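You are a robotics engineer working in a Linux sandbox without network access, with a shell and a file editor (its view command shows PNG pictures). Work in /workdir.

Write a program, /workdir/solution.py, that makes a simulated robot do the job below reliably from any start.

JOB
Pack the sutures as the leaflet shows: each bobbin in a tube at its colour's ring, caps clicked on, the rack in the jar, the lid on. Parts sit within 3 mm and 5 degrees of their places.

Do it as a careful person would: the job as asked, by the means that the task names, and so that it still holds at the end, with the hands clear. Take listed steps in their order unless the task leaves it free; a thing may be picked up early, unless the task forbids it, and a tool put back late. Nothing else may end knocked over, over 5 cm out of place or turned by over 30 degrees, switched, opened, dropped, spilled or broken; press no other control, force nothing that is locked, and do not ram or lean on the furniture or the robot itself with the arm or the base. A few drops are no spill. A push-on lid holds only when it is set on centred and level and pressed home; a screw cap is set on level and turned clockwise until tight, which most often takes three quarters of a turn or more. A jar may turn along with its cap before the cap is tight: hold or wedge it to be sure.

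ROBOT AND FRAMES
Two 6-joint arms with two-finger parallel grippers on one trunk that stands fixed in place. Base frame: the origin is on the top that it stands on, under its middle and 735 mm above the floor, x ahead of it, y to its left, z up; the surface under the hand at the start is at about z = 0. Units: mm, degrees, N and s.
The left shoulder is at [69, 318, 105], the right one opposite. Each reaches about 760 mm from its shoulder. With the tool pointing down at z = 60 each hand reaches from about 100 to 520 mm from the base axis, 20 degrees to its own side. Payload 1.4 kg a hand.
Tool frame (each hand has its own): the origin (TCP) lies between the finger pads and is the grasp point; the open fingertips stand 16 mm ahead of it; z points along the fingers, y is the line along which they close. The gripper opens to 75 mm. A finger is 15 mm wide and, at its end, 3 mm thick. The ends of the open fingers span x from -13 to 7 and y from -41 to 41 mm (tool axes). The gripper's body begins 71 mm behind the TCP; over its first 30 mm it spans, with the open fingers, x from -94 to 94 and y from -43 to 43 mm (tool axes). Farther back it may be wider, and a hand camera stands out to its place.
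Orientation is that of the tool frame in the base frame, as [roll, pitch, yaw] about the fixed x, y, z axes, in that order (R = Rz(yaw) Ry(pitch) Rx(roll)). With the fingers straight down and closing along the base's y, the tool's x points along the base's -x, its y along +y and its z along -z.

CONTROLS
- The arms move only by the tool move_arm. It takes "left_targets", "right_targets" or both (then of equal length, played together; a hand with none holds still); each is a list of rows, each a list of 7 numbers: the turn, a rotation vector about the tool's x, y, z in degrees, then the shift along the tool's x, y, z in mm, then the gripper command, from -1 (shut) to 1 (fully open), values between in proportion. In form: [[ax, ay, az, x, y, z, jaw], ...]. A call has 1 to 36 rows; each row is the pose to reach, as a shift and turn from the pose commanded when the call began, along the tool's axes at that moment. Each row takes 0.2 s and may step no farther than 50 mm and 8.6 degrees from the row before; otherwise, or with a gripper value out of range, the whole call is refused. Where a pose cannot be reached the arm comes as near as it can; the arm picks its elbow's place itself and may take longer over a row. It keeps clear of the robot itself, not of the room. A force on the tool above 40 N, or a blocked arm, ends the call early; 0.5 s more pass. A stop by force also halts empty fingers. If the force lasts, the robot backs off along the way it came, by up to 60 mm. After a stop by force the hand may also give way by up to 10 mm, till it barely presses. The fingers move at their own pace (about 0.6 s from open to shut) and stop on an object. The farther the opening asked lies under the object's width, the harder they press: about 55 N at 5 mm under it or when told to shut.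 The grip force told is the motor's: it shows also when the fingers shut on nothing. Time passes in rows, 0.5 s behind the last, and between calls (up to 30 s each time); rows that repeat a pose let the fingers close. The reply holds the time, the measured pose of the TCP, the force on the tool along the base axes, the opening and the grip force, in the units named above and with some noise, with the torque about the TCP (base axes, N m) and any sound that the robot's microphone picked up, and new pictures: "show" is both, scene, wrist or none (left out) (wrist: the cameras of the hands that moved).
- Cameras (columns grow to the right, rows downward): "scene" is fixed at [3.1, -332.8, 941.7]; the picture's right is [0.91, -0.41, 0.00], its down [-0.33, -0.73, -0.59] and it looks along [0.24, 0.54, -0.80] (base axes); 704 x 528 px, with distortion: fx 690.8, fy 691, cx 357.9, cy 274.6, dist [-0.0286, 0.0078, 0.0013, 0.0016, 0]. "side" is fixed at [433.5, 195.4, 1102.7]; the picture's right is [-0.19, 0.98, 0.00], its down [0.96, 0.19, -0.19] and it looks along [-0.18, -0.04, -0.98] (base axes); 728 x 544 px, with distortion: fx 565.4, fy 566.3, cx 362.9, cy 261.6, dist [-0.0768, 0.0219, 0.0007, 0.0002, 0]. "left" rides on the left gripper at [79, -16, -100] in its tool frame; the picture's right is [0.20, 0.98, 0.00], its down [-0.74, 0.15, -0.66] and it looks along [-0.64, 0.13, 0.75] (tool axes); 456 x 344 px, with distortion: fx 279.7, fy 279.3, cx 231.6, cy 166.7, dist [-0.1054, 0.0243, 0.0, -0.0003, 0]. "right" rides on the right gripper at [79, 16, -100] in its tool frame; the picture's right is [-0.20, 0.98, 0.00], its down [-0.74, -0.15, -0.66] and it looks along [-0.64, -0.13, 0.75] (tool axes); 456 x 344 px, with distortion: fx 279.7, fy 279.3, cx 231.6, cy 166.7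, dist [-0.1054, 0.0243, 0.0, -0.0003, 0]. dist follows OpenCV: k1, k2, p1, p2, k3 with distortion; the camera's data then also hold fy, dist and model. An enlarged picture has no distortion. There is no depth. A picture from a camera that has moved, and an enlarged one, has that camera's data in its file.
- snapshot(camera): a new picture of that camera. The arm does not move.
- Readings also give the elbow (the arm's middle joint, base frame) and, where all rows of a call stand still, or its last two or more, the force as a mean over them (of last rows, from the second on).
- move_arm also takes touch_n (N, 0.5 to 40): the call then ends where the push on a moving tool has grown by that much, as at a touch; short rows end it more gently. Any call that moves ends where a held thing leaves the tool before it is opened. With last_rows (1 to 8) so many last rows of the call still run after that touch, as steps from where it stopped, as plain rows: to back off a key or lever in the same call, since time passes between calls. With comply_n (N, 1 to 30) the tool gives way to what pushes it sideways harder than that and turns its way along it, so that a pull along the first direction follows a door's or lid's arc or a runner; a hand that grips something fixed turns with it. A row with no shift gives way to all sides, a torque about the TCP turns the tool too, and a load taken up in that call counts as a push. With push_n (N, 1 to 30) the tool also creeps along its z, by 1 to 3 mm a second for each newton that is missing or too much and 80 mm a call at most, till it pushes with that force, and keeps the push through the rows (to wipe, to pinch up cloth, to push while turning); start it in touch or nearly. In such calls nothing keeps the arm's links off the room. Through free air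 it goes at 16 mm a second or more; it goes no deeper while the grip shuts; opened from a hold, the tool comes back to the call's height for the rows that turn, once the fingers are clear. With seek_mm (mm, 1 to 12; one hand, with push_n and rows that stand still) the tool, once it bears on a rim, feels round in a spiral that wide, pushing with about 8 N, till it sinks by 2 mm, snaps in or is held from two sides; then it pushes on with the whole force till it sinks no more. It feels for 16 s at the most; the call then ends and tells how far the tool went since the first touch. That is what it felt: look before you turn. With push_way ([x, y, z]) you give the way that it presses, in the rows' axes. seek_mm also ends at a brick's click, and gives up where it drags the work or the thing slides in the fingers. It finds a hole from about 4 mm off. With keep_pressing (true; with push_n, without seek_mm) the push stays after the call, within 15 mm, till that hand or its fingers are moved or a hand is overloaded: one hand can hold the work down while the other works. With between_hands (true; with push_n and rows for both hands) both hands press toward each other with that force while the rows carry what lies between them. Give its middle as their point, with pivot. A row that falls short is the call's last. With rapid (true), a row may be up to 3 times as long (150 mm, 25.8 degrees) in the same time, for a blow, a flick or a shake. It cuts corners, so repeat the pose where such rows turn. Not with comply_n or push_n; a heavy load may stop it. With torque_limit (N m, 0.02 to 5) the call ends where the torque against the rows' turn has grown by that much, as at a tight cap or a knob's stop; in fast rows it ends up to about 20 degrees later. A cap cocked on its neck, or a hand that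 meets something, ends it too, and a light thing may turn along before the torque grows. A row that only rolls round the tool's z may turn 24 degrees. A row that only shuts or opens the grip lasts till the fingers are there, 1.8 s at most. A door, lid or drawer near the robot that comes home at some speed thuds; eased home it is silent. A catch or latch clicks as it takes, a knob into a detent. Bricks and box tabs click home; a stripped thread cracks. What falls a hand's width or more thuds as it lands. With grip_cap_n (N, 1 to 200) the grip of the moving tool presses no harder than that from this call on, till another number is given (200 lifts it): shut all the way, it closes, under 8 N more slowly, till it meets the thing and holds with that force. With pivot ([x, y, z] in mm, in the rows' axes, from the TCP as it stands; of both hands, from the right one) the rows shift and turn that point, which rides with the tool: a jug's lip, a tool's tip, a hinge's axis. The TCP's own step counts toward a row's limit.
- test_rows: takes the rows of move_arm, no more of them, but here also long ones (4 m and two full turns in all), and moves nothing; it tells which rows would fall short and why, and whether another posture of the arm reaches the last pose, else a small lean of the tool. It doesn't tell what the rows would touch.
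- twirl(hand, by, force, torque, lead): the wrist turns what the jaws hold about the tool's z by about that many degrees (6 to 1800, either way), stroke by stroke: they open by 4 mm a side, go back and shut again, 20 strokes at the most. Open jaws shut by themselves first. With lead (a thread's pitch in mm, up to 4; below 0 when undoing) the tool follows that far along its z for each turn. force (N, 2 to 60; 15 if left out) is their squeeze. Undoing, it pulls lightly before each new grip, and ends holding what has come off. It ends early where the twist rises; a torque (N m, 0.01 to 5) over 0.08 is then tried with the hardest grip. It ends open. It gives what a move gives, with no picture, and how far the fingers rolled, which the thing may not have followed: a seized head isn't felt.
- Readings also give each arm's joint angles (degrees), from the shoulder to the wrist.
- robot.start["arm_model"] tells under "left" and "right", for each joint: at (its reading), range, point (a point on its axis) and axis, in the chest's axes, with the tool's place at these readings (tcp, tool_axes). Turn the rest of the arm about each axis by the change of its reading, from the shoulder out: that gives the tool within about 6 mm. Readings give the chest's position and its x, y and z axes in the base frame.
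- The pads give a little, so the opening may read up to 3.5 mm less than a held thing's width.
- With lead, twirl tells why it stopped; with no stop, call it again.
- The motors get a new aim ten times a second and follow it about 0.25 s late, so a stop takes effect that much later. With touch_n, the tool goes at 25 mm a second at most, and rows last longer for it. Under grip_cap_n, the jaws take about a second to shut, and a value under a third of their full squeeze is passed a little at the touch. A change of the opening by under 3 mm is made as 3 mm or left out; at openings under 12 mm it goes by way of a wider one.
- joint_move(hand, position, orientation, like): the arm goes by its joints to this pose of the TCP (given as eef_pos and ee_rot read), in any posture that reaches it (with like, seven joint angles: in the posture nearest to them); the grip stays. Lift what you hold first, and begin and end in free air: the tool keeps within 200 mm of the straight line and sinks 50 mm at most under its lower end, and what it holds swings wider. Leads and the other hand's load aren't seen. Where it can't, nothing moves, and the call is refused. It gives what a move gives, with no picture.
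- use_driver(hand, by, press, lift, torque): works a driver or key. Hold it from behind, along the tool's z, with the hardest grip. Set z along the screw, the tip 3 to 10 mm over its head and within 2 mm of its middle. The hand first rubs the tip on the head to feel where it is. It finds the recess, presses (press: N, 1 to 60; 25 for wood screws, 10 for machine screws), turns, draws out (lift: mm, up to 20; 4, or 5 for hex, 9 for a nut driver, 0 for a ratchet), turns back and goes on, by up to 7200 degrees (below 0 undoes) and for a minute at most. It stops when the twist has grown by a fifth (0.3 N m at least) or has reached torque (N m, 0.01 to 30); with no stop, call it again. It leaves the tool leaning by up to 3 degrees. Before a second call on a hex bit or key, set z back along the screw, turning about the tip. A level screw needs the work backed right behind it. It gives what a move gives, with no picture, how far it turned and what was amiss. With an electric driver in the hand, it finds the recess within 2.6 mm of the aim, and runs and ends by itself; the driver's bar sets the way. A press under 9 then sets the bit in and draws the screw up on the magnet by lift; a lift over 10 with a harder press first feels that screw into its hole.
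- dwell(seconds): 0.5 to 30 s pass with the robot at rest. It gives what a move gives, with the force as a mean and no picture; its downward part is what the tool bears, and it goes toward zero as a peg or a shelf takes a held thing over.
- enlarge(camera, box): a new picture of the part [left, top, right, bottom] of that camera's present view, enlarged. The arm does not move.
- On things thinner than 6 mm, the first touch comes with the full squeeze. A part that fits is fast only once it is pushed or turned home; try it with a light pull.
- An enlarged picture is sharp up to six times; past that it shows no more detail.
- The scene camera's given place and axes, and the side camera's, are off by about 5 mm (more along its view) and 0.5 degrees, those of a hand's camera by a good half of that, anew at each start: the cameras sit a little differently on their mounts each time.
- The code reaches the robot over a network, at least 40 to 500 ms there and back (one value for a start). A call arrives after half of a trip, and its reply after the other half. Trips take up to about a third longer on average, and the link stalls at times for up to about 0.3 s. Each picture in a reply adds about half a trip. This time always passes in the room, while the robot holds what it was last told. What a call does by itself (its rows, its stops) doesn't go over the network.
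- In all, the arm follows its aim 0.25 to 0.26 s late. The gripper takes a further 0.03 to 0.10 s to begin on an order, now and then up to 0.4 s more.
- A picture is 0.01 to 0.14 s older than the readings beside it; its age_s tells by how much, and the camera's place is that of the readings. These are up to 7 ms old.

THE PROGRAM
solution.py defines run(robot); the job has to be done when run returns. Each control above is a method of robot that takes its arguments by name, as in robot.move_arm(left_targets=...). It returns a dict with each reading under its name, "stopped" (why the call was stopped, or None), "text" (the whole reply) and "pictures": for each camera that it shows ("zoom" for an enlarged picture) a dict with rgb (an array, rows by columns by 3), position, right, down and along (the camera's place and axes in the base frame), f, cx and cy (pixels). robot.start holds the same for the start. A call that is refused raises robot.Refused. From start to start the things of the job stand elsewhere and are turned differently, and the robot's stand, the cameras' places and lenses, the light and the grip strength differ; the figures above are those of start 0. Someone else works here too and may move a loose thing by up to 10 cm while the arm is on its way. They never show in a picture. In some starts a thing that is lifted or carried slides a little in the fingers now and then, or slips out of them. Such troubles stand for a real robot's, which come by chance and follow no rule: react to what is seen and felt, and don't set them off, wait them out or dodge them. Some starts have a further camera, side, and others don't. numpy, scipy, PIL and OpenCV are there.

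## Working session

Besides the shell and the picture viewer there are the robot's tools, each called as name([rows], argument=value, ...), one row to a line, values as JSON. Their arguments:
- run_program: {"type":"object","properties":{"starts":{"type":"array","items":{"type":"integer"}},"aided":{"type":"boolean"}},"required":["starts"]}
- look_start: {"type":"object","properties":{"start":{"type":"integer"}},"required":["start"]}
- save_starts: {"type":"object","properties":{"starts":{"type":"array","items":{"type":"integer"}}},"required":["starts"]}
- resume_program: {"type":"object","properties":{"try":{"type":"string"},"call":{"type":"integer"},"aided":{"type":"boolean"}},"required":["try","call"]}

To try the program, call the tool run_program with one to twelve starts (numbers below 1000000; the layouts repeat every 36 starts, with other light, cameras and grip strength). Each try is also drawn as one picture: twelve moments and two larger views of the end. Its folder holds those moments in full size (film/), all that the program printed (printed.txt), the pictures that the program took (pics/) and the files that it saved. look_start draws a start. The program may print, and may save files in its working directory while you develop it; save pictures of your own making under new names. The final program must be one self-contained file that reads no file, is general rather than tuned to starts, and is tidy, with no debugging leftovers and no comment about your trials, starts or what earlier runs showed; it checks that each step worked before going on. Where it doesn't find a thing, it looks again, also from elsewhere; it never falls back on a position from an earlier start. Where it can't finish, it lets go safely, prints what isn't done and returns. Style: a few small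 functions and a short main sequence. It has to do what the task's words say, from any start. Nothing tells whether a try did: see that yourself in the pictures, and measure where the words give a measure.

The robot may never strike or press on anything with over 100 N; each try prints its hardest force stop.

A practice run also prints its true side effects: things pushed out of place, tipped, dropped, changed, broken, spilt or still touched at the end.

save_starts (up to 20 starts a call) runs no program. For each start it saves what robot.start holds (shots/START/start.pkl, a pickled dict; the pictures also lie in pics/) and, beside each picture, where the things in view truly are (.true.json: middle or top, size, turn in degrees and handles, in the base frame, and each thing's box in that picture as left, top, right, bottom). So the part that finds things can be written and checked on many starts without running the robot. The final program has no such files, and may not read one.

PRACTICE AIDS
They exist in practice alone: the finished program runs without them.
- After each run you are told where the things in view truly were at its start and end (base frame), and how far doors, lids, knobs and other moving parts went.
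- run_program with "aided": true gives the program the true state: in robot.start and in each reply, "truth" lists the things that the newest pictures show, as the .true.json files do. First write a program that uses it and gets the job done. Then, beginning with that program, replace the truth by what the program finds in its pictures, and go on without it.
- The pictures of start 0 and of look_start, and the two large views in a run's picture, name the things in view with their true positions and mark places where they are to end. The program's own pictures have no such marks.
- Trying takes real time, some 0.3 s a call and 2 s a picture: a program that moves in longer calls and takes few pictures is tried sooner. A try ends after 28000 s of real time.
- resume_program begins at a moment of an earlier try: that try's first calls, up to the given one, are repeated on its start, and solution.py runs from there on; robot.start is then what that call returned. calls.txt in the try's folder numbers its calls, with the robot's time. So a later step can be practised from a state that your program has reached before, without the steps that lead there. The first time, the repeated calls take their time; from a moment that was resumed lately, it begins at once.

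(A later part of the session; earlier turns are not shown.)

```bash
cd /workdir; cat src/a_base.py src/g_lost.py src/h_job.py
```

```text
"""Packs the sutures: tubes into the rack, bobbins by ring colour, caps on, rack into the jar, lid on.

Lengths are in mm and angles in degrees. Poses are 4 x 4 matrices; points of the table plane and of
pictures are complex numbers.
"""
from contextlib import suppress
from dataclasses import dataclass, replace
from itertools import chain, permutations, product
from operator import attrgetter, itemgetter

import cv2
import numpy as np
from numpy.linalg import inv, norm
from scipy.ndimage import maximum_filter
from scipy.optimize import least_squares, linear_sum_assignment
from scipy.spatial import Delaunay
from scipy.spatial.transform import Rotation


class Trouble(Exception):
    """A step has not worked."""


class NoView(Trouble):
    """A hand's camera cannot be brought to see a spot."""


class Stuck(Trouble):
    """A part does not go into its holder."""


class Missing(Trouble):
    """A thing is not where it was last seen."""

    def __init__(self, thing):
        super().__init__("the %s is not where it was" % thing.shape.name)
        self.thing = thing


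class Lost(Missing):
    """A part has left the hand over a spot, and not for its holder."""

    def __init__(self, thing, spot):
        super().__init__(thing)
        self.spot = spot


# ---------------------------------------------------------------- geometry

def shift(x=0.0, y=0.0, z=0.0):
    pose = np.tile(np.eye(4), np.broadcast(x, y, z).shape + (1, 1))
    pose[..., 0, 3], pose[..., 1, 3], pose[..., 2, 3] = x, y, z
    return pose


def spin(axis, angle):
    i, j = (axis + 1) % 3, (axis + 2) % 3
    pose = np.tile(np.eye(4), np.shape(angle) + (1, 1))
    pose[..., i, i] = pose[..., j, j] = np.cos(np.radians(angle))
    pose[..., j, i] = np.sin(np.radians(angle))
    pose[..., i, j] = -pose[..., j, i]
    return pose


def to_pose(motion):
    """The pose of a shift and a rotation vector."""
    pose = shift(*motion[:3])
    pose[:3, :3] = cv2.Rodrigues(np.radians(motion[3:]))[0]
    return pose


def to_motion(pose):
    return np.concatenate([pose[..., :3, 3], Rotation.from_matrix(pose[..., :3, :3]).as_rotvec(degrees=True)], -1)


def displaced(pose, motion):
    """The pose shifted, and turned about its own origin, in the outer frame's axes."""
    origin = shift(*pose[:3, 3])
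    return origin @ to_pose(motion) @ inv(origin) @ pose


def transform(pose, points):
    return points @ np.swapaxes(pose[..., :3, :3], -1, -2) + pose[..., None, :3, 3]


def polar(angle):
    return np.exp(1j * np.radians(angle))


def flat(pose):
    return pose[..., 0, 3] + 1j * pose[..., 1, 3]


def space(spots, z):
    return np.stack(np.broadcast_arrays(np.real(spots), np.imag(spots), z), -1)


def standing(spot, z=0.0, yaw=0.0):
    return shift(np.real(spot), np.imag(spot), z) @ spin(2, yaw)


def heading(pose):
    return np.angle(pose[..., 0, 0] + 1j * pose[..., 1, 0], deg=True)


def leaning(azimuth, tilt):
    """A hand whose fingers point down and lean toward the azimuth, with its camera behind them."""
    return spin(2, azimuth) @ spin(1, 180 - np.asarray(tilt))


# ---------------------------------------------------------------- the arm's links

LINKS = ((2, (20, 0, 0)), (1, (0, 0, 264)), (1, (-60, 0, 245)), (1, (0, 0, 74)), (0, (0, 0, 0)), (2, (44, 0, 166.3)))
LOWEST = np.array([-140, -85, 24, -88, -88, -118])
HIGHEST = np.array([140, 115, 170, 88, 88, 118])
HOME = np.array([0, 25, 80, 75, 0, 0])


def forward(joints):
    pose = np.eye(4)
    for (axis, link), angle in zip(LINKS, np.moveaxis(joints, -1, 0)):
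        pose = pose @ spin(axis, angle) @ shift(*link)
    return pose


def inverse(pose, stretch=516):
    """The joint angles for a tool pose, which is drawn in level where it lies beyond the arm's stretch."""
    wrist = pose[..., :3, 3] - pose[..., :3, :3] @ LINKS[5][1]
    swing = np.degrees(np.arctan2(wrist[..., 1], wrist[..., 0]))
    hand = spin(2, -swing) @ pose
    pitch = np.arctan2(-hand[..., 0, 2], -hand[..., 2, 2]) + np.pi
    line = wrist[..., 2] + 1j * (np.hypot(wrist[..., 0], wrist[..., 1]) - 20) - 74 * np.exp(1j * pitch)
    line = line.real + 1j * np.minimum(line.imag, np.sqrt(np.maximum(stretch ** 2 - line.real ** 2, 0)))
    upper, fore = 264, 245 - 60j
    bend = np.arccos(np.clip((abs(line) ** 2 - upper ** 2 - abs(fore) ** 2) / (2 * upper * abs(fore)), -1, 1))
    shoulder = np.angle(line / (upper + abs(fore) * np.exp(1j * bend)))
    elbow = bend - np.angle(fore)
    return np.degrees(np.stack([np.radians(swing), shoulder, elbow, pitch - shoulder - elbow,
                                np.arcsin(np.clip(-hand[..., 1, 2], -1, 1)),
                                np.arctan2(hand[..., 1, 0], hand[..., 1, 1])], -1))


def hand_spheres(opening):
    """Spheres (x, y, z, radius) in the tool frame that outline the fingers, the hand and its camera."""
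    z = np.r_[16:-56:-4.0]
    back = np.interp(-z, [-16, 40, 53], [-5, -55, -88])
    thickness = np.interp(-z, [-16, 10, 50], [3, 7, 27])
    fingers = [np.c_[x + 0 * z, side * (opening / 2 + out) + 0 * z, z, 0 * z]
               for x in np.linspace(7, back, 5) for side in (1, -1) for out in (0, thickness)]
    body = [(x, y, -82, 22) for x in (0, -38, -75) for y in (-30, 30)] + [(-44, 0, z, 42) for z in (-120, -170)]
    return np.vstack(fingers + body + [(20, 0, -115, 16), (50, 0, -112, 20), (82, 8, -104, 24), (82, -8, -104, 24)])


def clearance(points, radii, posts):
    """How far groups of spheres stay from upright cylinders (spot, radius, top)."""
    spots, heights = points[..., 0] + 1j * points[..., 1], points[..., 2]
    least = np.full(spots.shape, 1e3)
    for spot, radius, top in posts:
        least = np.minimum(least, np.maximum(abs(spots - spot) - radius.real, heights - top.real))
    return (least - radii).min(-1)


# ---------------------------------------------------------------- parts that have been dropped

SURE = {TUBE: 0.5, BOBBIN: 0.55, CAP: 0.55}     # the share of its outline that shows a dropped part


@dataclass(frozen=True)
class Handling:
    """A way to take a fallen part and set it down."""
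    tilts: tuple            # of the hand that takes it
    turns: tuple            # of that hand from the part's heading
    tip: float              # what is then added to the tilt
    height: float           # of the pinch as the part is set down


RIGHTING = {LYING[TUBE]: Handling((-35, -30, -25), (0,), 90, TUBE.grip - 2),
            LYING[BOBBIN]: Handling((-35, -30, -25), (0,), 90, BOBBIN.grip - 2),
            LYING[CAP]: Handling((45,), (180,), -80, 13), UPTURNED_CAP: Handling((45,), tuple(AZIMUTHS), -80, 13)}


def middle(shape, pose):
    return flat(pose @ standing(np.mean([spot for spot, _, _ in shape.posts])))


def end_for_end(shape, pose):
    return pose @ standing(2 * middle(shape, np.eye(4)), 0, 180)


def stances(pictures, table, part, grid):
    """The ways that a dropped part may have come to rest, as (match, shape, pose), likeliest first."""
    upright, found = part.shape, []
    posts = table.posts(part if upright is CAP else None)       # the others' slots are looked at apart
    for z in (1, 27):                                           # on the table, and on a block
        under, over = (clearance(space(grid[..., None], z + rise), 5, posts) for rise in (-9, 9))
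        borne = (under < 0) & (over > 0)
        ways = [(upright, 0)] + [(UPTURNED_CAP, 0)] * (upright is CAP)
        for shape, yaw in ways + [(LYING[upright], yaw) for yaw in range(0, 180, 7) if z == 1]:
            spots = grid - middle(shape, spin(2, yaw))
            mark = replace(shape, stride=3) if shape is LYING[upright] else shape
            score = borne * agreement([score_map(picture, mark, z, spots, yaw) for picture in pictures], 2)
            found.append((score.max(), shape, standing(spots.flat[score.argmax()], z, yaw)))
    return sorted(found, key=itemgetter(0), reverse=True)


def two_views(arm, table, spot):
    return [view(arm, table, space(spot, 15), 60, 400, tilt) for tilt in (15, -15)]


def rate(pictures, shape, guess):
    """How well two pictures agree on a shape near a guess: (share of its outline, shape, pose)."""
    poses, shares = zip(*(picture.locate(shape, guess, 3, (3, 3, 2, 0.5, 0.5, 4)) for picture in pictures))
    return np.mean(shares) - 2 * DOUBT * abs(flat(poses[0]) - flat(poses[1])), shape, poses[np.argmax(shares)]


def examine(pictures, table, part, spot):
    """The best rated of the ways that a part may stand or lie at a spot."""
    guesses = {shape: pose for _, shape, pose in stances(pictures, table, part, square(spot, 20, 1.0))[::-1]}
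    shape = LYING[part.shape]
    rated = [rate(pictures, *guess) for guess in [*guesses.items(), (shape, end_for_end(shape, guesses[shape]))]]
    log('EXAMINED', np.round(spot), [(round(r, 2), s.name + '^' * (s is UPTURNED_CAP), np.round(p[:3, 3]).tolist(), round(heading(p))) for r, s, p in rated])
    return max(rated, key=itemgetter(0))


def leads(arm, table, part, spot):
    """Spots where a part may be, from views ever farther around a spot; none behind the things."""
    for tile in sorted(square(spot, 300, 100).ravel(), key=lambda tile: abs(tile - spot)):
        with suppress(Trouble):
            if among(table, [arm], tile + np.array([0, 90, -90, 90j, -90j, 180])).any():
                picture = view(arm, table, space(tile, 15), 95, 400, -10)
                found = stances([picture], table, part, square(tile, 55, 1.3))
                log('STANCES', np.round(tile), [(round(float(m), 2), s.name + '^' * (s is UPTURNED_CAP), np.round(middle(s, p)), p[2, 3]) for m, s, p in found[:3]])
                spots = [middle(shape, pose) for match, shape, pose in found[:6] if match > 0.42]
                yield from (one for one in spots if among(table, [arm], one + np.array([0, -40, 40j, -40j, 150])).any())


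def seek(arm, table, part, spot):
    """Note how a part lies that was dropped over a spot. Tells whether it is found away from its home."""
    arm.jaw, tried, sure = OPEN, [], SURE[part.shape]
    with suppress(Trouble):
        if part.shape is not CAP and rate(two_views(arm, table, flat(part.pose)), part.showing, part.pose)[0] > sure:
            return False
    for lead in leads(arm, table, part, spot):
        with suppress(Trouble):
            if all(abs(lead - other) > 15 for other in tried):
                tried.append(lead)
                share, shape, pose = examine(two_views(arm, table, lead), table, part, lead)
                if share > sure:
                    part.shape, part.on, part.local, part.level = shape, table, pose, pose[2, 3]
                    return True
    return False


def low_costs(arm, table, part, pinch, tilts, azimuths):
    """The costs of hands that take a fallen part, or leave it, straight up from a pinch."""
    slim = replace(part.shape, posts=((0, 0, 0),))
    return hand_costs(arm, table.posts(part), slim, pinch, HOVER, slim.width + 12, pinch, np.array(tilts), azimuths)


def plan_set_down(arm, table, part, handling, tilt, turn):
    """The tool's pose that sets a fallen part down in the open; unless that rights it, so that it can be righted."""
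    body = np.outer(polar(AZIMUTHS - turn), [spot for spot, _, _ in part.shape.posts])
    righting, tilt, rated = RIGHTING[part.shape], tilt + handling.tip, []
    for rank, spot in enumerate(free_spots(table, [arm], part, flat(arm.base), 25)):
        pinch = space(spot, handling.height)
        costs = low_costs(arm, table, part, pinch, [tilt], AZIMUTHS)[0]
        if handling is not righting:
            later = low_costs(arm, table, part, pinch, righting.tilts, AZIMUTHS - turn + righting.turns[0])
            costs = np.maximum(costs, later.min(0))
        costs += strain(clearance(space(spot + body, 0), 15, table.posts(part)[1:]), 10)
        rated.append((costs.min() + rank / 20, shift(*pinch) @ pinching(AZIMUTHS[costs.argmin()], tilt)))
    cost, pose = min(rated, key=itemgetter(0), default=(np.inf, None))
    log('LAY', round(cost, 2), len(rated), 'tilt', tilt, pose is not None and np.round(pose[:3, 3]), pose is not None and round(heading(pose) + 180))
    if cost > DOABLE:
        raise Trouble("there is no room for the %s" % part.shape.name)
    return pose


def plan_righting(arm, table, part):
    """The hand that takes a fallen part and the pose that sets it down: righted, or else lying better."""
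    shape, righting = part.shape, RIGHTING[part.shape]
    shifting = Handling(range(-30, 31, 5), np.add.outer([0, 180], righting.turns).ravel(), 0, shape.grip + 1.5)
    ends = [part.pose] + [end_for_end(shape, part.pose)] * (shape is LYING[BOBBIN])     # whose ends are alike
    for handling, end in product((righting, shifting), ends):
        part.pose = end
        costs = low_costs(arm, table, part, part.at(shape.grip), handling.tilts, heading(end) + np.array(handling.turns))
        tilt, turn = list(product(handling.tilts, handling.turns))[costs.argmin()]
        log('PICK', shape.name, 'cost', round(costs.min(), 2), 'tilt', tilt, 'az', round(heading(end) + turn), 'tip', handling.tip)
        if costs.min() < DOABLE:
            return pinching(heading(end) + turn, tilt), plan_set_down(arm, table, part, handling, tilt, turn)
    raise Trouble("the %s is out of reach" % shape.name)


def right(arm, table, part):
    """Take a fallen part and set it down a step nearer to standing. Returns the spot where it was let go."""
    hand, goal = plan_righting(arm, table, part)
    with suppress(Trouble):
        take(arm, part, hand, HOVER)
        arm.travel(shift(z=12) @ goal)
        arm.glide(goal, 2, touch_n=6)
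    arm.set_jaw(part.shape.width + 12)
    arm.load = None
    arm.glide(shift(z=HOVER) @ arm.pose, 8)
    return flat(arm.pose @ PINCH)


# ---------------------------------------------------------------- the job

class Job:
    """The two arms, of which one works at a time, and what they know of the table."""

    def __init__(self, robot):
        self.robot, self.table = robot, Table()
        self.both = [Arm(robot, hand) for hand in ("left", "right")]
        self.arms = []          # those that are calibrated
        self.arm = None         # the one that is out over the table

    def use(self, arm):
        if self.arm not in (None, arm):
            self.arm.park()
        self.arm = arm
        return arm

    def visit(self, thing):
        """Look at a thing with the arm that holds something, or else with the nearest."""
        arm = self.arm if self.arm.load else nearest(self.arms, flat(thing.pose))
        return visit(self.use(arm), self.table, thing)

    def carry_out(self, move):
        log('MOVE', move.arm.hand, move.part.shape.name, 'to', move.holder.shape.name, 'cost', round(move.cost, 2), 'tilt', round(np.degrees(np.arccos(-move.hand[2, 2]))), 'az', round(heading(move.hand) + 180), move.azimuth, 'drop', move.drop)
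        arm = self.use(move.arm)
        if not arm.load:
            if move.holder.shape is JAR and move.seat is not TRIM:
                preview(move)
            take(arm, move.part, move.hand, 0 if move.seat is TRIM else HOVER + 5)
        Putting(move, self.table).run()

    def put_back(self):
        arm = self.arm
        self.carry_out(*plan_moves(arm, self.table, [(arm.load, arm.load.home)]))

    def retrieve(self, part, spot):
        """Find a part that was dropped over a spot, and stand it up if it has fallen over."""
        upright, home = part.shape, part.home
        for _ in range(6):
            if not seek(self.use(nearest(self.arms, spot)), self.table, part, spot) or part.shape is upright:
                return
            spot = right(self.use(nearest(self.arms, flat(part.pose))), self.table, part)
            part.shape, part.home = upright, home
            part.go_home()
        raise Trouble("the %s cannot be stood up" % upright.name)

    def recover(self, trouble):
        """Look anew at what is missing or, after any other trouble, at all that is near the hand."""
        log('RECOVER', trouble)
        try:
            if self.arm.load:
                self.arm.set_jaw(0)
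                feel_load(self.arm)
        except Lost as loss:
            trouble = loss
        if isinstance(trouble, Lost) and trouble.thing.shape in LYING:
            return self.retrieve(trouble.thing, trouble.spot)
        if isinstance(trouble, Missing):
            suspects = [trouble.thing.root]
        else:
            suspects = [thing for thing in self.table.things if thing.root is thing and thing.on is not self.arm
                        and thing.shape in LEAST_SHARES and thing.distance(flat(self.arm.pose)) < thing.shape.span + 70]
        for thing in suspects:
            spot = flat(thing.pose)
            try:
                self.visit(thing)
            except Trouble:
                if not self.arm.load:
                    raise
                self.put_back()
                self.visit(thing)
            if isinstance(trouble, Missing) and thing.distance(spot) < 6:
                trouble.thing.credit += 0.05
        if isinstance(trouble, Stuck) and self.arm.load:
            with suppress(Trouble):
                self.put_back()

    def join(self, pairs):
        """Bring parts to holders, as these pairs allow, till each holder has one."""
        troubles = 0
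        while pairs:
            move = plan_next(self.arms, self.arm, self.table, pairs)
            try:
                self.carry_out(move)
                if move.holder.shape is SPOT:
                    troubles += 1
                else:
                    pairs = [pair for pair in pairs if move.part not in pair and move.holder not in pair]
            except Trouble as trouble:
                troubles += 1
                if troubles > 7:
                    raise
                self.recover(trouble)
            if troubles > 8:
                raise Trouble("the %s is out of reach" % move.part.shape.name)

    def withdraw(self):
        """Put back what is held, or else set it down where the hand is, and park."""
        arm = self.arm or self.both[0]
        with suppress(Trouble):
            if arm.load:
                self.put_back()
        with suppress(Trouble):
            if arm.load:
                arm.glide(shift(z=-arm.load.pose[2, 3]) @ arm.pose, 4, touch_n=5)
        with suppress(Trouble):
            if arm.load:
                arm.set_jaw(arm.load.shape.width + 10)
                arm.load = None
            arm.park()


CONTENTS = {BOBBIN_BLOCK: BOBBIN, TRAY: CAP, LID: None, TUBE_BLOCK: TUBE, JAR: None}
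CLEAR_LEAD = 1.2    # of the best pairing of colours over the next


def enlist(job, arm, rack):
    """Bring out an arm, and calibrate it unless that is done."""
    job.use(arm)
    if arm not in job.arms:
        job.arms.append(meet_rack(job.robot, [arm], job.table, rack, [flat(rack.pose)]))


def look_around(arm, table, middle):
    """Add to the table what is still unknown and this arm can find. Returns the shapes that it cannot."""
    pictures = sweep(arm, table, middle, 430)
    for shape, part in CONTENTS.items():
        if not table.all(shape):
            with suppress(Trouble):
                thing = table.add(shape, table, find(arm, table, shape, pictures, square(middle, 540, 1.5)))
                for spot in SIGNS[shape].slots if part else ():
                    table.add(part, thing, standing(spot, SIGNS[shape].z))
    return [shape for shape in CONTENTS if not table.all(shape)]


def survey(job):
    table = job.table
    for arm in job.both:
        fit_fingers(arm)
        arm.park()
    rack = table.add(RACK, table, np.eye(4))
    job.arms = [meet_rack(job.robot, job.both, table, rack)]
    for arm in job.arms + job.both[::-job.arms[0].side]:
        enlist(job, arm, rack)
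        unseen = look_around(arm, table, flat(rack.pose))
        if not unseen:
            break
    else:
        raise Trouble("the %s is not to be seen" % unseen[0].name)
    enlist(job, nearest(job.both, flat(table.all(JAR)[0].pose)), rack)
    for spot in HOLES:
        table.add(RING, rack, standing(spot))


def read_colours(job, things, points, tilt):
    """The colours of some things as they differ from one another; their brightness counts little."""
    colours = np.array([visit(job.arm, job.table, one, tilt).colour(transform(one.pose, points)) for one in things])
    log('COLOURS', colours.round().tolist())
    colours -= 0.85 * colours.mean(1, keepdims=True)
    colours -= colours.mean(0)
    return colours / colours.std()


def match_colours(job):
    """Pair bobbins and rings, from further views till one pairing is clearly the best."""
    bobbins, rings = job.table.all(BOBBIN), job.table.all(RING)
    around = polar(np.arange(0, 360, 10))
    side, band = space(2.5 * around, np.linspace(28, 48, len(around))), space(12.5 * around, RING.top)
    pairings, totals = np.array(list(permutations(range(len(rings))))), 0
    job.use(nearest(job.arms, flat(rings[0].root.pose)))
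    for tilt in (10, -10, 30):
        differences = read_colours(job, bobbins, side, tilt)[:, None] - read_colours(job, rings, band, tilt)
        totals = totals + (differences ** 2).sum(2)[np.arange(len(bobbins)), pairings].sum(1)
        best, second = np.argsort(totals)[:2]
        log('PAIRING', (pairings[best] - pairings[best][0]) % 6, 'total', totals[best], 'margin', totals[second] - totals[best])
        if totals[second] - totals[best] > CLEAR_LEAD:
            break
    else:
        raise Trouble("the colours cannot be told apart")
    for colour, (bobbin, ring) in enumerate(zip(bobbins, pairings[best])):
        bobbin.colour = rings[ring].colour = colour


def place_tubes(job):
    job.join(list(product(job.table.all(TUBE), job.table.all(RING))))


def place_bobbins(job):
    pairs = product(job.table.all(BOBBIN), job.table.all(TUBE))
    job.join([(bobbin, tube) for bobbin, tube in pairs if bobbin.colour == tube.on.colour])


def place_caps(job):
    job.join(list(product(job.table.all(CAP), job.table.all(TUBE))))


def place_rack(job):
    (rack,), (jar,) = job.table.all(RACK), job.table.all(JAR)
    rack.shape = FULL_RACK
    job.visit(rack)
    job.visit(jar)
    job.join([(rack, jar)])


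def place_lid(job):
    (lid,), (jar,) = job.table.all(LID), job.table.all(JAR)
    job.join([(lid, jar)])


STEPS = (("finding the things", survey), ("matching the colours", match_colours),
         ("the tubes in the rack", place_tubes), ("the bobbins in the tubes", place_bobbins),
         ("the caps on the tubes", place_caps), ("the rack in the jar", place_rack), ("the lid on the jar", place_lid))


def run(robot):
    job = Job(robot)
    for number, (_, step) in enumerate(STEPS):
        try:
            step(job)
        except (Trouble, robot.Refused) as trouble:
            print("Stopped: %s. Not done: %s." % (trouble, ", ".join(name for name, _ in STEPS[number:])))
            break
    job.withdraw()
```

```bash
cd /workdir; cat src/g_handle.py
```

```text
# ---------------------------------------------------------------- planning a move

HOVER = 28
DOABLE = 7      # the highest cost of a move that is tried
HANDY = 380     # the distance from its base at which an arm works best


@dataclass(frozen=True)
class Seat:
    """How a part goes into or onto its holder: heights of its foot over the holder's."""
    mouth: float            # where it can first touch
    rest: float             # where it ends
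    drops: tuple = (0,)     # how far over that it may be let go


SEATS = {RING: Seat(40, 4), SPOT: Seat(23, 0), (BOBBIN, TUBE): Seat(72, 4, (28, 36, 44)), (CAP, TUBE): Seat(72, 62),
         (FULL_RACK, JAR): Seat(134, 5), (LID, JAR): Seat(134, 126)}
TRIM = Seat(5, 5)       # for a rack that is in the jar already


@dataclass
class Move:
    """A way to bring a part to a holder."""
    cost: float
    arm: Arm
    part: Thing
    holder: Thing
    seat: Seat
    hand: np.ndarray        # the tool's pose from the pinch, as it takes the part
    azimuth: float          # of the hand as it puts the part
    drop: float


def trims(part):
    return part.shape is FULL_RACK and any(holder.shape is JAR for holder in part.holders)


def taking_costs(arm, table, part):
    if arm.load is part:
        off = abs(TILTS - arm.tilt)
        return np.where(off == off.min(), 0, np.inf)[:, None] + 0 * AZIMUTHS
    shape = part.shape
    lifted = replace(shape, posts=((0, 0, 0),)) if trims(part) else shape
    return hand_costs(arm, table.posts(part), lifted, part.at(shape.grip), HOVER, shape.width + 12, part.at(shape.top))


def putting_costs(arm, table, part, holder, seat):
    shape = part.shape
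    watched = holder.at(shape.top if holder.shape is SPOT else seat.mouth + 4 + max(0, shape.grip - 61))
    return np.array([hand_costs(arm, table.posts(part), shape, holder.at(seat.rest + drop + shape.grip),
                                seat.mouth + 8 - seat.rest - drop, shape.width + 5, watched)
                     + (drop - seat.drops[0]) / 40 for drop in seat.drops])


def plan_moves(arm, table, pairs, turn_costs=0):
    """For each pair of a part and a holder, the best way to bring them together."""
    takes, puts, moves = {}, {}, []
    for part, holder in pairs:
        seat = SEATS.get(holder.shape) or SEATS[part.shape, holder.shape]
        if part not in takes:
            takes[part] = taking_costs(arm, table, part)
        if holder not in puts:
            puts[holder] = putting_costs(arm, table, part, holder, seat)
        costs = takes[part][..., None] + puts[holder][..., None, :] + turn_costs
        drop, tilt, first, last = np.unravel_index(costs.argmin(), costs.shape)
        hand = pinching(AZIMUTHS[first], TILTS[tilt]) @ shift(*part.shape.aside)
        cost = min(costs.min(), 2 * DOABLE)
        moves.append(Move(cost, arm, part, holder, seat, hand, AZIMUTHS[last], seat.drops[drop]))
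    return moves


def share_out(moves):
    """The cheapest choice of moves that gives each part a holder of its own."""
    parts, holders = (list(dict.fromkeys(map(attrgetter(role), moves))) for role in ("part", "holder"))
    places = {(parts.index(move.part), holders.index(move.holder)): move for move in moves}
    costs = np.full((len(parts), len(holders)), np.inf)
    for place, move in places.items():
        costs[place] = move.cost ** 2
    return [places[place] for place in zip(*linear_sum_assignment(costs))]


def unhandiness(spots, base):
    return abs(abs(spots - base) - HANDY)


def among(table, arms, spots):
    """Which spots lie between the things and the arms, where nothing unknown stands."""
    corners = np.array([flat(thing.pose) for thing in table.things] + [flat(arm.base) for arm in arms])
    return Delaunay(space(corners, 0)[:, :2]).find_simplex(space(spots, 0)[:, :2]) >= 0


def free_spots(table, arms, thing, base, room):
    """Some spots among the things with this much room around them; those handiest from a base first."""
    spots = square(flat(thing.pose), 500, 8).ravel()
    spots = spots[among(table, arms, spots)]
    posts = [*table.posts(thing)[1:], *((flat(arm.base), 130, 0) for arm in arms),
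             *((flat(other.pose), 65, 0) for other in table.all(RACK, FULL_RACK, JAR, LID) if other is not thing)]
    gaps = clearance(space(spots, 0)[:, None], room, posts)
    costs = unhandiness(spots, base) + 0.3 * thing.distance(spots) - 2 * np.minimum(gaps, 40)
    chosen = []
    for spot in spots[gaps > 8][np.argsort(costs[gaps > 8])]:
        if len(chosen) < 25 and all(abs(spot - other) > 30 for other in chosen):
            chosen.append(spot)
    return chosen


def relays(arms, table, thing, part, holder):
    """The moves that set a thing down at a better spot, each rated together with the part's move after it."""
    arm = nearest(arms, flat((holder if holder.shape is JAR else part).pose))
    base, start = flat(arm.base), thing.pose
    turn = 0
    if thing in holder.holders:         # the holder is to face the arm
        turn = np.angle((base - flat(start)) / (flat(holder.pose) - flat(start)), deg=True)
    turn_costs = 0.5 * abs(polar(AZIMUTHS - AZIMUTHS[:, None]) - polar(turn))
    spots = free_spots(table, arms, thing, base, thing.shape.span)
    pairs = [(thing, Thing(SPOT, table, standing(spot))) for spot in spots]
    rated = []
    for rank, move in enumerate(plan_moves(nearest(arms, flat(start)), table, pairs, turn_costs)):
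        if move.cost < DOABLE:
            thing.pose = move.holder.pose @ spin(2, heading(start) + move.azimuth + 180 - heading(move.hand))
            after = plan_moves(arm, table, [(part, holder)])[0].cost
            gain = unhandiness(flat(start), base) - unhandiness(flat(thing.pose), base)
            if after < DOABLE or gain > 30:
                rated.append((move.cost + after + rank / 20 - gain / 100, move))
    thing.pose = start
    return rated


def plan_relay(arms, table, part, holder):
    """A move that sets the part, or what it is to go into, down where one arm can bring them together."""
    loose = [thing for thing in (holder.root, part) if thing.root is thing and (thing.shape, part.shape) != (JAR, LID)]
    rated = [one for thing in loose for one in relays(arms, table, thing, part, holder)]
    if not rated:
        raise Trouble("the %s is out of reach" % part.shape.name)
    return min(rated, key=itemgetter(0))[1]


def plan_trim(arm, table, rack, jar):
    """A move that shifts the rack in the jar, with a hand so steep that its camera looks down on the rim."""
    costs = taking_costs(arm, table, rack) + abs(TILTS[:, None] + 5) / 8
    tilt, azimuth = np.unravel_index(costs.argmin(), costs.shape)
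    return Move(costs.min(), arm, rack, jar, TRIM, pinching(AZIMUTHS[azimuth], TILTS[tilt]), AZIMUTHS[azimuth], 0)


def plan_next(arms, active, table, pairs):
    """The hardest of the moves that can be made now, or else one that prepares for them."""
    if active.load:
        moves = plan_moves(active, table, [pair for pair in pairs if pair[0] is active.load])
        moves = [move for move in moves if move.cost < DOABLE]
        return min(moves or plan_moves(active, table, [(active.load, active.load.home)]), key=attrgetter("cost"))
    part, holder = pairs[0]
    if trims(part):
        return plan_trim(nearest(arms, flat(holder.pose)), table, part, holder)
    moves = min((share_out(plan_moves(arm, table, pairs)) for arm in arms),
                key=lambda moves: sum(move.cost for move in moves) + 0.5 * (moves[0].arm is not active))
    log('COSTS', np.sort([move.cost for move in moves]))
    doable = [move for move in moves if move.cost < DOABLE]
    return max(doable, key=attrgetter("cost")) if doable else plan_relay(arms, table, moves[0].part, moves[0].holder)


# ---------------------------------------------------------------- taking and putting

GRIP_FORCE = 45
IN_HAND = (1, 0.5, 1, 0.4, 0.6, 0.4)
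NUDGES = 1.5 * np.array([0, 0, 1, -1, 2, 1j, -1j, -2, 3])


def feel_load(arm):
    """Make sure that the part is still held. If not, it counts as back where it was taken till it is found."""
    part = arm.load
    if arm.opening < part.shape.width - 4:
        arm.load = None
        part.go_home()
        raise Lost(part, flat(arm.pose))


def watch_load(arm):
    """Correct the pose of the held part from a picture; it may have slid or swung between the pads."""
    feel_load(arm)
    part = arm.load
    picture, pinch = close_up(arm, part), inv(part.local) @ PINCH
    pose, share = picture.fit(part.shape, part.pose, IN_HAND, pinch)
    if share < 0.58:
        angles = np.arange(-15, 15.1, 0.75)
        across, down = np.array(list(product(np.arange(-3, 3.1, 0.75), np.arange(-12, 4.1, 0.5)))).T
        slides = np.outer(across, np.cross(pinch[:3, 1], [0, 0, 1])) + space(0, down)
        swings = part.pose @ pinch @ spin(1, angles) @ inv(pinch)
        doubt = np.add.outer(0.01 * abs(angles), 0.02 * abs(across))
        matches = np.array([picture.match(part.shape, swung, slides) for swung in swings]) - doubt
        swing, slide = np.unravel_index(matches.argmax(), matches.shape)
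        other, its_share = picture.fit(part.shape, swings[swing] @ shift(*slides[slide]), IN_HAND, pinch)
        pose = other if its_share - doubt[swing, slide] > share + 0.05 else pose
    part.pose = pose


def take(arm, part, hand, lift):
    shape = part.shape
    slack = 5 if shape is JAR else 0    # any bit of its wall will do

    def grasp(rise):
        return shift(*part.at(shape.grip + rise)) @ hand

    arm.jaw = shape.width + 14
    arm.travel(grasp(HOVER))
    watch(arm, part)
    arm.glide(grasp(shape.top - shape.grip + 8))
    watch(arm, part)
    for tolerance in (1.5, 1.5, 2, 3.5):
        arm.settle(grasp(0))
        watch(arm, part)
        if norm((arm.pose - grasp(0))[:3, 3]) < tolerance + slack:
            break
    else:
        raise Trouble("the fingers do not get to the %s" % shape.name)
    arm.set_jaw(0, grip_cap_n=GRIP_FORCE)
    if abs(arm.opening + 1 - shape.width) > 3:
        arm.set_jaw(shape.width + 14)
        raise Trouble("the fingers have missed the %s" % shape.name)
    with suppress(Missing):
        watch(arm, part, shape.span / 4)
    part.leave_for(arm)
    part.local[1, 3] -= (part.local @ shift(z=shape.grip))[1, 3] + shape.aside[1]
    arm.load = part
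    arm.glide(shift(z=lift) @ arm.pose, 8)
    watch_load(arm)


def preview(move):
    """Measure the jar from the pose that is to serve it, where the arm's remaining errors are the same."""
    turn = spin(2, move.azimuth + 180 - heading(move.hand))
    move.arm.jaw = OPEN
    move.arm.travel(shift(*move.holder.at(JAR.top + 40)) @ turn @ move.hand)
    see(close_up(move.arm, move.holder), move.holder, 25)


class Putting:
    """The steps by which a held part goes into or onto its holder."""

    def __init__(self, move, table):
        self.arm, self.part, self.holder, self.seat = move.arm, move.part, move.holder, move.seat
        self.azimuth, self.drop, self.table = move.azimuth, move.drop, table
        self.expected = 0j      # where the part is to be found, from its holder's axis, once it is let go

    def target(self, z, nudge=0):
        return shift(*self.holder.at(self.seat.mouth) + space(nudge * polar(self.azimuth), z - self.seat.mouth))

    def goal(self, z, nudge=0):
        """The tool's pose that holds the part upright with its foot at this height in the holder."""
        hand = inv(self.part.local)
        return self.target(z, nudge) @ spin(2, self.azimuth + 180 - heading(hand)) @ hand

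    @property
    def height(self):
        return (self.part.pose - self.target(0))[2, 3]

    def approach(self, first):
        """Come over the holder. The load will hide the jar, so a look from aside tells whether that has moved."""
        arm, holder = self.arm, self.holder
        if holder.shape is JAR:
            previewed = holder.pose
            with suppress(NoView):
                see(view(arm, self.table, holder.at(110), 85, 420), holder, 25)
            if first and holder.distance(flat(previewed)) < 6:
                holder.pose = previewed
        arm.travel(self.goal(self.seat.mouth + HOVER))
        watch_load(arm)
        if holder.root.shape is RACK:
            watch(arm, holder if holder.shape is TUBE else holder.root)

    def aim(self, z, nudge=0):
        arm, root = self.arm, self.holder.root
        for _ in range(3):
            arm.settle(self.goal(z, nudge))
            if arm.force[2] > 2.5 * FREE_FORCE:
                raise Trouble("something is in the way of the %s" % self.part.shape.name)
            watch_load(arm)
            if root.shape is RACK:
                watch(arm, root)
            log('OFF', round(self.part.distance(flat(self.target(0, nudge))), 2), 'height', round(self.height - z, 2))
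            if self.part.distance(flat(self.target(0, nudge))) < 1:
                break

    def sink(self, z, nudge=0):
        """Lower the part till it touches. Tells whether it came to that height."""
        with suppress(Trouble):
            self.arm.glide(self.goal(z, nudge), 4, touch_n=10)
        log('SINK', z, round(self.height, 2), self.arm.force)
        return self.height < z + 7

    def enter(self, nudge):
        """Try to bring the part through the holder's mouth and down. Tells whether it went."""
        seat = self.seat
        self.aim(seat.mouth + 2.8 + self.part.shape.span / 10, nudge)
        self.arm.glide(self.goal(seat.mouth - 5, nudge), 2)
        log('ENTER', round(self.height - seat.mouth, 2), self.arm.force)
        if self.arm.force[2] > FREE_FORCE or self.height > seat.mouth - 2:
            return False
        if (self.part.shape, self.holder.shape) == (CAP, TUBE):
            return self.click()
        return self.sink(seat.rest + self.drop - 0.5, nudge)

    def click(self):
        """Press the cap ever harder. Tells whether it was heard to snap on."""
        for depth in range(4, 26, 3):
            self.arm.glide(self.goal(self.seat.rest - depth), 2)
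            log('PRESS', depth, round(self.height, 2), self.arm.force, self.arm.heard)
            on_rim = self.height > self.seat.rest + 1.5 and self.arm.force[2] > 2 * FREE_FORCE
            if "snap" in self.arm.heard or on_rim or self.arm.force[2] > 28:
                break
        self.arm.glide(self.goal(self.seat.rest))
        return "snap" in self.arm.heard

    def off_centre(self):
        """How far the rack's knob lies beside the jar's axis; its known height tells how far away it is."""
        knob = self.part.at(RACK.top)
        off, sight = knob - self.holder.at(self.seat.rest + RACK.top), knob - (self.arm.pose @ self.arm.mount)[:3, 3]
        return complex(*(off - sight * off[2] / sight[2])[:2])

    def hop(self):
        """Lift the rack a little and set it down, as upright as it stood, till it lands in the middle of the jar."""
        arm, landing = self.arm, self.arm.pose
        for _ in range(8):
            watch(arm, self.holder)
            self.expected = self.off_centre() + self.part.bias
            log('HOP', np.round(self.expected, 1), np.round(self.part.bias, 1), round(self.height, 1))
            if abs(self.expected) < 1:
                break
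            landing = standing(-0.8 * self.expected) @ landing
            arm.glide(shift(z=12) @ arm.pose, 6)
            arm.glide(shift(z=10) @ landing)
            with suppress(Trouble):
                arm.glide(shift(z=-1) @ landing, 4, touch_n=10)
            watch_load(arm)

    def let_go(self):
        arm, part, holder = self.arm, self.part, self.holder
        arm.set_jaw(part.shape.width + 4.5)
        arm.load = None
        part.level, part.puts = holder.level + self.seat.rest, part.puts + 1
        pose = standing(flat(holder.pose), holder.pose[2, 3] + self.seat.rest, heading(part.pose))
        part.on = holder.on if holder.shape is SPOT else holder
        part.pose = pose
        arm.glide(shift(z=HOVER) @ arm.pose, 8)

    def confirm(self):
        """See that the part is there, if need be from elsewhere."""
        for _ in range(3):
            with suppress(Missing):
                return watch(self.arm, self.part)
            visit(self.arm, self.table, self.part)
        self.part.go_home()
        raise Lost(self.part, flat(self.holder.pose))

    def measure(self):
        """See that the rack or the lid sits level and in the middle of the jar."""
        part, jar = self.part, self.holder
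        if part.shape is FULL_RACK:
            see(visit(self.arm, self.table, jar), part)
            centred = abs(self.off_centre()) < min(1.5 + 0.2 * part.puts, 2.8)
            if self.seat is TRIM:
                part.bias += 0.7 * (self.off_centre() - self.expected)
            log('SEATED full rack', space(self.off_centre(), 0))
        else:
            centred = part.distance(flat(jar.pose)) < 6
        log('SITS', part.shape.name, part.local[:3, 3], np.degrees(part.pose[:2, 2]))
        if not centred or self.height > self.seat.rest + 3.5 or part.pose[2, 2] < 0.999:
            raise Trouble("the %s does not sit right" % part.shape.name)

    def insert(self):
        for attempt, nudge in enumerate(NUDGES):
            if attempt == 0 or self.holder.shape is JAR:
                self.approach(attempt == 0)
            if self.enter(nudge):
                return
        raise Stuck("the %s does not go in" % self.part.shape.name)

    def run(self):
        self.arm.heard = ""
        if self.seat is TRIM:
            self.hop()
        else:
            self.insert()
        self.let_go()
        self.confirm()
        if self.holder.shape is JAR:
            self.measure()
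```

```bash
cd /workdir; cat src/b_shapes.py src/e_plan.py; cat dev/z2.py
```

```text
# ---------------------------------------------------------------- the things

WHOLE, NEAR, FAR = (-180, 180), (-80, 80), (100, 260)
HOLES = 31.5 * polar(60 * np.arange(6))
ROW = 40 * (np.arange(6) - 2.5) + 0j
GRID = 52 * np.add.outer([-1, 0, 1], [-0.5j, 0.5j]).ravel()


@dataclass(frozen=True, eq=False)
class Shape:
    """A thing's form, described from the middle of its foot."""
    name: str
    posts: tuple            # upright cylinders (spot, radius, top) that hold all of it
    rings: tuple = ()       # circular edges: (spot, radius, height, arc as seen from the camera)
    walls: tuple = ()       # round walls: (radius, from height, to height)
    width: float = 0.0      # between the fingers
    grip: float = 0.0       # height at which it is pinched
    lines: tuple = ()       # straight edges: (from, to, number of points)
    hidden: float = 0.0     # height up to which a holder hides it
    hides: float = -np.inf  # height up to which it hides what it holds
    aside: tuple = (0, 0, 0)    # of the pinch from its axis, along the tool's axes

    @property
    def top(self):
        return max([top for _, _, top in self.posts] + [z for _, _, z, _ in self.rings])

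    @property
    def span(self):
        return max(abs(spot) + radius for spot, radius, _ in self.posts)

    def outline(self, eye):
        """Points on the edges that an eye at this place sees, and the edges' directions."""
        view = complex(eye[0], eye[1])
        points, directions = [], []
        for spot, radius, z, (first, last) in self.rings:
            count = int(np.clip(radius * 4, 24, 90) * (last - first) / 360)
            around = polar(np.angle(view - spot, deg=True) + np.linspace(first, last, count))
            points.append(space(spot + radius * around, z))
            directions.append(space(1j * around, 0))
        for radius, low, high in self.walls:
            z = np.linspace(low, high, int(np.clip((high - low) / 1.5, 4, 30)))
            z = z[z > self.hidden]
            for side in (1, -1):
                angle = np.angle(view) + side * np.arccos(min(1, radius / abs(view)))
                points.append(space(radius * np.exp(1j * angle), z))
                directions.append(space(0 * z, 1))
        for first, last, count in self.lines:
            points.append(np.linspace(first, last, count))
            directions.append(np.tile(np.subtract(last, first) / norm(np.subtract(last, first)), (count, 1)))
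        points, directions = np.vstack(points), np.vstack(directions)
        return points[points[:, 2] >= self.hidden], directions[points[:, 2] >= self.hidden]


@dataclass(frozen=True, eq=False)
class Fallen(Shape):
    """A part on its side, described from the spot under its pinch, with its top toward its heading."""
    form: Shape = None      # the part, with the edges that now show
    lie: np.ndarray = None  # the pose of that
    stride: int = 1         # thins out the outline for a quick search

    def outline(self, eye):
        points, directions = self.form.outline(transform(inv(self.lie), eye[None])[0])
        return transform(self.lie, points)[::self.stride], (directions @ self.lie[:3, :3].T)[::self.stride]


def lying(shape, *rings):
    radius = shape.width / 2
    form = replace(shape, rings=tuple((0, *ring, WHOLE) for ring in rings))
    posts = tuple((x - shape.grip, radius, shape.width) for x in np.linspace(0, shape.top, 9))
    return Fallen("fallen " + shape.name, posts, width=shape.width, grip=max(radius, 8.5), form=form,
                  lie=shift(z=radius) @ spin(1, 90) @ shift(z=-shape.grip))


def rings_at(spots, rings):
    return tuple((spot, *ring[1:]) for spot in spots for ring in rings)


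def block(name, top, bore):
    return Shape(name, tuple((spot, 31, top) for spot in ROW), rings_at(ROW, [(0, bore, top, WHOLE)]), hides=top,
                 lines=[((-118, side, top), (118, side, top), 60) for side in (-22.5, 22.5)]
                 + [((end, -20, top), (end, 20, top), 12) for end in (-120, 120)])


TUBE = Shape("tube", ((0, 8.5, 72),),
             ((0, 8.6, 72, WHOLE), (0, 6.7, 72, WHOLE), (0, 8.4, 1, NEAR), (0, 6.6, 3.5, WHOLE)),
             ((8.4, 3, 70), (6.6, 6, 66)), 17, 61)
BOBBIN = Shape("bobbin", ((0, 6, 60),),
               ((0, 4.55, 60, WHOLE), (0, 5.9, 58.5, WHOLE), (0, 5.9, 8, NEAR), (0, 5.9, 1.9, NEAR)),
               ((5.9, 2, 7), (5.58, 11, 48), (5.9, 52, 57)), 12, 50)
CAP = Shape("cap", ((0, 11.2, 16),), ((0, 10.3, 16, WHOLE), (0, 11.25, 14.85, WHOLE), (0, 11.2, 0, NEAR)),
            ((11.2, 1, 12),), 22.4, 11.5)
RING = Shape("ring", (), ((0, 14.55, 40, WHOLE), (0, 10.4, 40, WHOLE)), hides=40)
KNOB = ((0, 6, 118, WHOLE), (0, 8, 115.9, WHOLE), (0, 8, 100, NEAR))
RACK = Shape("rack", ((0, 47, 40), (0, 8, 118)), rings_at(HOLES, RING.rings) + KNOB + ((0, 47, 40, WHOLE),),
             ((8, 102, 115), (3.95, 45, 90)), 16, 109)
FULL_RACK = replace(RACK, name="full rack", walls=((8, 102, 115), (3.95, 80, 96)),
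                    rings=rings_at(HOLES, [(0, 10.3, 82, WHOLE), (0, 14.55, 40, NEAR)])
                    + 2 * KNOB + ((0, 47, 40, NEAR),))
LID = Shape("lid", ((0, 55, 11), (0, 11, 38)), ((0, 55, 11, WHOLE), (0, 8, 38, WHOLE)), ((11, 23, 34),), 22, 28)
JAR = Shape("jar", tuple((54 * polar(angle), 4, 134) for angle in range(0, 360, 8)),
            ((0, 53, 134, WHOLE), (0, 50.3, 134, WHOLE), (0, 50, 5, WHOLE)),
            ((52.9, 10, 125), (50, 10, 125)), 3.5, 127, aside=(-5, 51, 8))
TUBE_BLOCK, BOBBIN_BLOCK = block("block of tubes", 28, 9.6), block("block of bobbins", 26, 7.1)
TRAY = Shape("tray of caps", tuple((1.15 * spot, 42, 4) for spot in GRID))
SPOT = Shape("spot", ())
FINGERS = Shape("open fingers", (), hidden=-np.inf, lines=[
    (np.multiply(first, [1, side, 1]), np.multiply(last, [1, side, 1]), count) for side in (1, -1)
    for first, last, count in (((6.2, 40.67, 13), (6.2, 43.7, -4), 12), ((6.35, 44.45, -10), (6.3, 49.25, -22), 10),
                               ((-8, 37.2, 11.5), (-28.3, 38, -11), 14), ((6.9, 38.5, 14.4), (6.9, 39.7, 14.4), 3))])

LYING = {TUBE: lying(replace(TUBE, walls=((8.5, 2, 72),)), (8.5, 72), (6.7, 72), (8.5, 2), (6.6, 0)),
         BOBBIN: lying(BOBBIN, (4.55, 60), (4.55, 0)),
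         CAP: lying(CAP, (10.3, 16), (11.2, 0), (8.5, 0))}
UPTURNED_CAP = replace(CAP, name="upturned cap", rings=4 * ((0, 8.65, 16, WHOLE),) + ((0, 11.2, 16, WHOLE),))

# The share of its outline that shows a thing to be where it is looked for.
LEAST_SHARES = {TUBE: 0.3, BOBBIN: 0.35, CAP: 0.42, RACK: 0.34, FULL_RACK: 0.34, LID: 0.45, JAR: 0.28,
                TUBE_BLOCK: 0.45, BOBBIN_BLOCK: 0.38, **dict.fromkeys([*LYING.values(), UPTURNED_CAP], 0.35)}


@dataclass(frozen=True)
class Sign:
    """How a thing is known from afar: by a mark in each of its slots."""
    mark: Shape
    z: float
    slots: np.ndarray
    period: float           # of its symmetry
    least: float            # match that shows it to be there


MIDDLE = np.zeros(1)
SIGNS = {
    RACK: Sign(RING, 0, HOLES, 60, 0.5),
    BOBBIN_BLOCK: Sign(replace(BOBBIN, rings=((0, 6, 58.5, FAR), (0, 7, 21, NEAR)), hidden=20), 5, ROW, 180, 0.6),
    TRAY: Sign(CAP, 4, GRID, 180, 0.45),
    FULL_RACK: Sign(replace(CAP, rings=CAP.rings[1:2], walls=()), 66, HOLES, 60, 0.45),
    CAP: Sign(CAP, 2, MIDDLE, 1, 0.55),
    LID: Sign(LID, 0, MIDDLE, 1, 0.5),
    TUBE_BLOCK: Sign(replace(TUBE, rings=((0, 8.5, 72, WHOLE), (0, 9.6, 23, WHOLE)), walls=((8.4, 35, 70),)),
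                     5, ROW, 180, 0.45),
    JAR: Sign(JAR, 0, MIDDLE, 1, 0.35),
}


class Thing:
    """A shape at a place. It moves with what it is on: the table, another thing or a hand."""

    def __init__(self, shape, on, local):
        self.shape, self.on, self.local = shape, on, local
        self.level = local[2, 3]        # the height at which it is known to stand
        self.credit = 0.0               # added to the share of its outline, once it has proved hard to see
        self.puts = 0                   # how often it has been set down
        self.bias = 0j                  # how far it has proved to end from where it seemed to be while held
        self.colour = self.home = None

    @property
    def pose(self):
        return self.on.pose @ self.local

    @pose.setter
    def pose(self, pose):
        self.local = inv(self.on.pose) @ pose

    @property
    def holders(self):
        """What it is on, and what that is on, down to the table or the hand."""
        return [self.on] + self.on.holders if isinstance(self.on, Thing) else []

    @property
    def root(self):
        """The loose thing that it is a part of."""
        return self.on.root if self.holders and self.on.shape not in (TRAY, JAR) else self

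    @property
    def showing(self):
        """Its shape without what its holders hide."""
        sunk = [holder.shape.hides - (inv(holder.pose) @ self.pose)[2, 3] for holder in self.holders]
        return replace(self.shape, hidden=max([0, *sunk]))

    def at(self, z):
        return (self.pose @ shift(z=z))[:3, 3]

    def distance(self, spots):
        return abs(flat(self.pose) - spots)

    def leave_for(self, arm):
        self.home = Thing(SPOT, self.on, self.local)
        self.home.level = self.level
        self.local, self.on = inv(arm.pose) @ self.pose, arm

    def go_home(self):
        self.on, self.local, self.level = self.home.on, self.home.local, self.home.level


class Table:
    """All that is known to stand on the table."""
    pose = np.eye(4)

    def __init__(self):
        self.things = []

    def add(self, shape, on, local):
        self.things.append(Thing(shape, on, local))
        return self.things[-1]

    def all(self, *shapes):
        return [thing for thing in self.things if thing.shape in shapes]

    def posts(self, without=None):
        posts = [(0, 1e4, 0), (0, 60, 900)]     # the table top and the robot's trunk
        for thing in self.things:
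            if without not in (thing, *thing.holders):
                pose = thing.pose
                posts += [(flat(pose @ standing(spot)), radius, pose[2, 3] + top)
                          for spot, radius, top in thing.shape.posts]
        return np.array(posts)


# ---------------------------------------------------------------- choosing how to hold the hand

PINCH = shift(-1, 0, 11)        # between the pads, near their tips
AZIMUTHS, TILTS = np.arange(-180, 180, 10), np.arange(-15, 71, 5)


def pinching(azimuth, tilt):
    """The tool's pose from its pinch."""
    return leaning(azimuth, tilt) @ inv(PINCH)


def strain(margin, scale):
    return np.where(margin > 0, np.exp(-np.maximum(margin, 0) / scale), np.inf)


def hand_room(poses, opening, posts):
    spheres = hand_spheres(opening)
    return clearance(transform(poses, spheres[:, :3]), spheres[:, 3], posts)


def hand_costs(arm, posts, shape, pinch, rise, opening, watched, tilts=TILTS, azimuths=AZIMUTHS):
    """A cost for each tilt and azimuth of a hand that lifts a shape from a pinch and sees a watched point."""
    poses = shift(*pinch) @ pinching(azimuths, tilts[:, None]) @ shift(*shape.aside)
    stroke = np.stack([poses, shift(z=rise) @ poses])
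    askew = np.angle(polar(azimuths) / (complex(*pinch[:2]) - flat(arm.base)), deg=True)
    cost = (strain(arm.leeway(stroke).min(0) - 1.5, 4) + strain(arm.elbow_room(stroke).min(0), 10)
            + ((tilts[:, None] - 20) / 50) ** 2 + (askew / 150) ** 2)
    able = cost < np.inf
    posts = posts[abs(posts[:, 0] - complex(*pinch[:2])) - posts[:, 1].real < 220]
    cost[able] += 3 * strain(hand_room(poses[able], opening, posts) - 1.5, 2)
    # Higher up, the arm may have to draw the hand in, over what stands near it.
    way = arm.reached(shift(z=np.arange(4, 100, 6))[:, None] @ stroke[1][able]) - poses[able]
    for below, radius in ((shape.grip, shape.span), (6, opening / 2 + 4)):
        points = pinch + way[..., None, :3, 3] - [0, 0, below]
        cost[able] += strain(clearance(points, 0, posts + [0, radius, 0]).min(0) - 1, 2)
    cameras = stroke[1][able] @ arm.mount
    sight = watched + (cameras[:, None, :3, 3] - watched) * np.linspace(0.05, 0.7, 30)[:, None]
    screens = posts[posts[:, 2].real > watched[2] + 10] + [0, 9, 0]
    _, up, ahead = transform(inv(cameras), watched[None])[:, 0].T
    cost[able] += strain(clearance(sight, 0, screens) + 3, 3) + strain(up / ahead + 0.54, 0.03)
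    return cost


# planning test: lying parts all over the table
from fake import *
rng=np.random.default_rng(1)
from collections import Counter
costs=[];C=Counter();t0=time.time()
for i in map(int,sys.argv[1:]):
    job=make(i);tab=job.table;rack=tab.all(RACK)[0]
    for up in (TUBE,TUBE,BOBBIN,BOBBIN,CAP,CAP,CAP):
        part=tab.all(up)[rng.integers(6)];old=(part.on,part.local);src=flat(part.pose)
        shape=UPTURNED_CAP if up is CAP and rng.random()<.5 else LYING[up]
        for _ in range(999):
            sp=src+rng.uniform(0,.8)*(flat(rack.pose)-src)+complex(*rng.normal(0,45,2));pose=standing(sp,1,rng.uniform(0,360))
            body=np.array([flat(pose@standing(s)) for s,_,_ in shape.posts])
            if clearance(space(body,6)[None],shape.width/2,tab.posts(part)[1:]-[0,6,0])>0: break
        part.shape,part.on,part.local=shape,tab,pose
        try:
            L=[];G['log']=lambda *a:L.append(a);plan_righting(nearest(job.arms,sp),tab,part);r='direct' if L[-2][-1] else 'lay';costs.append(L[-1][1])
        except Trouble as e: r=str(e)[:12]
        C[up.name+'^'*(shape is UPTURNED_CAP),r]+=1
        part.shape=up;part.on,part.local=old
print(sorted(C.items()),time.time()-t0)
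print(np.sort(costs))
```

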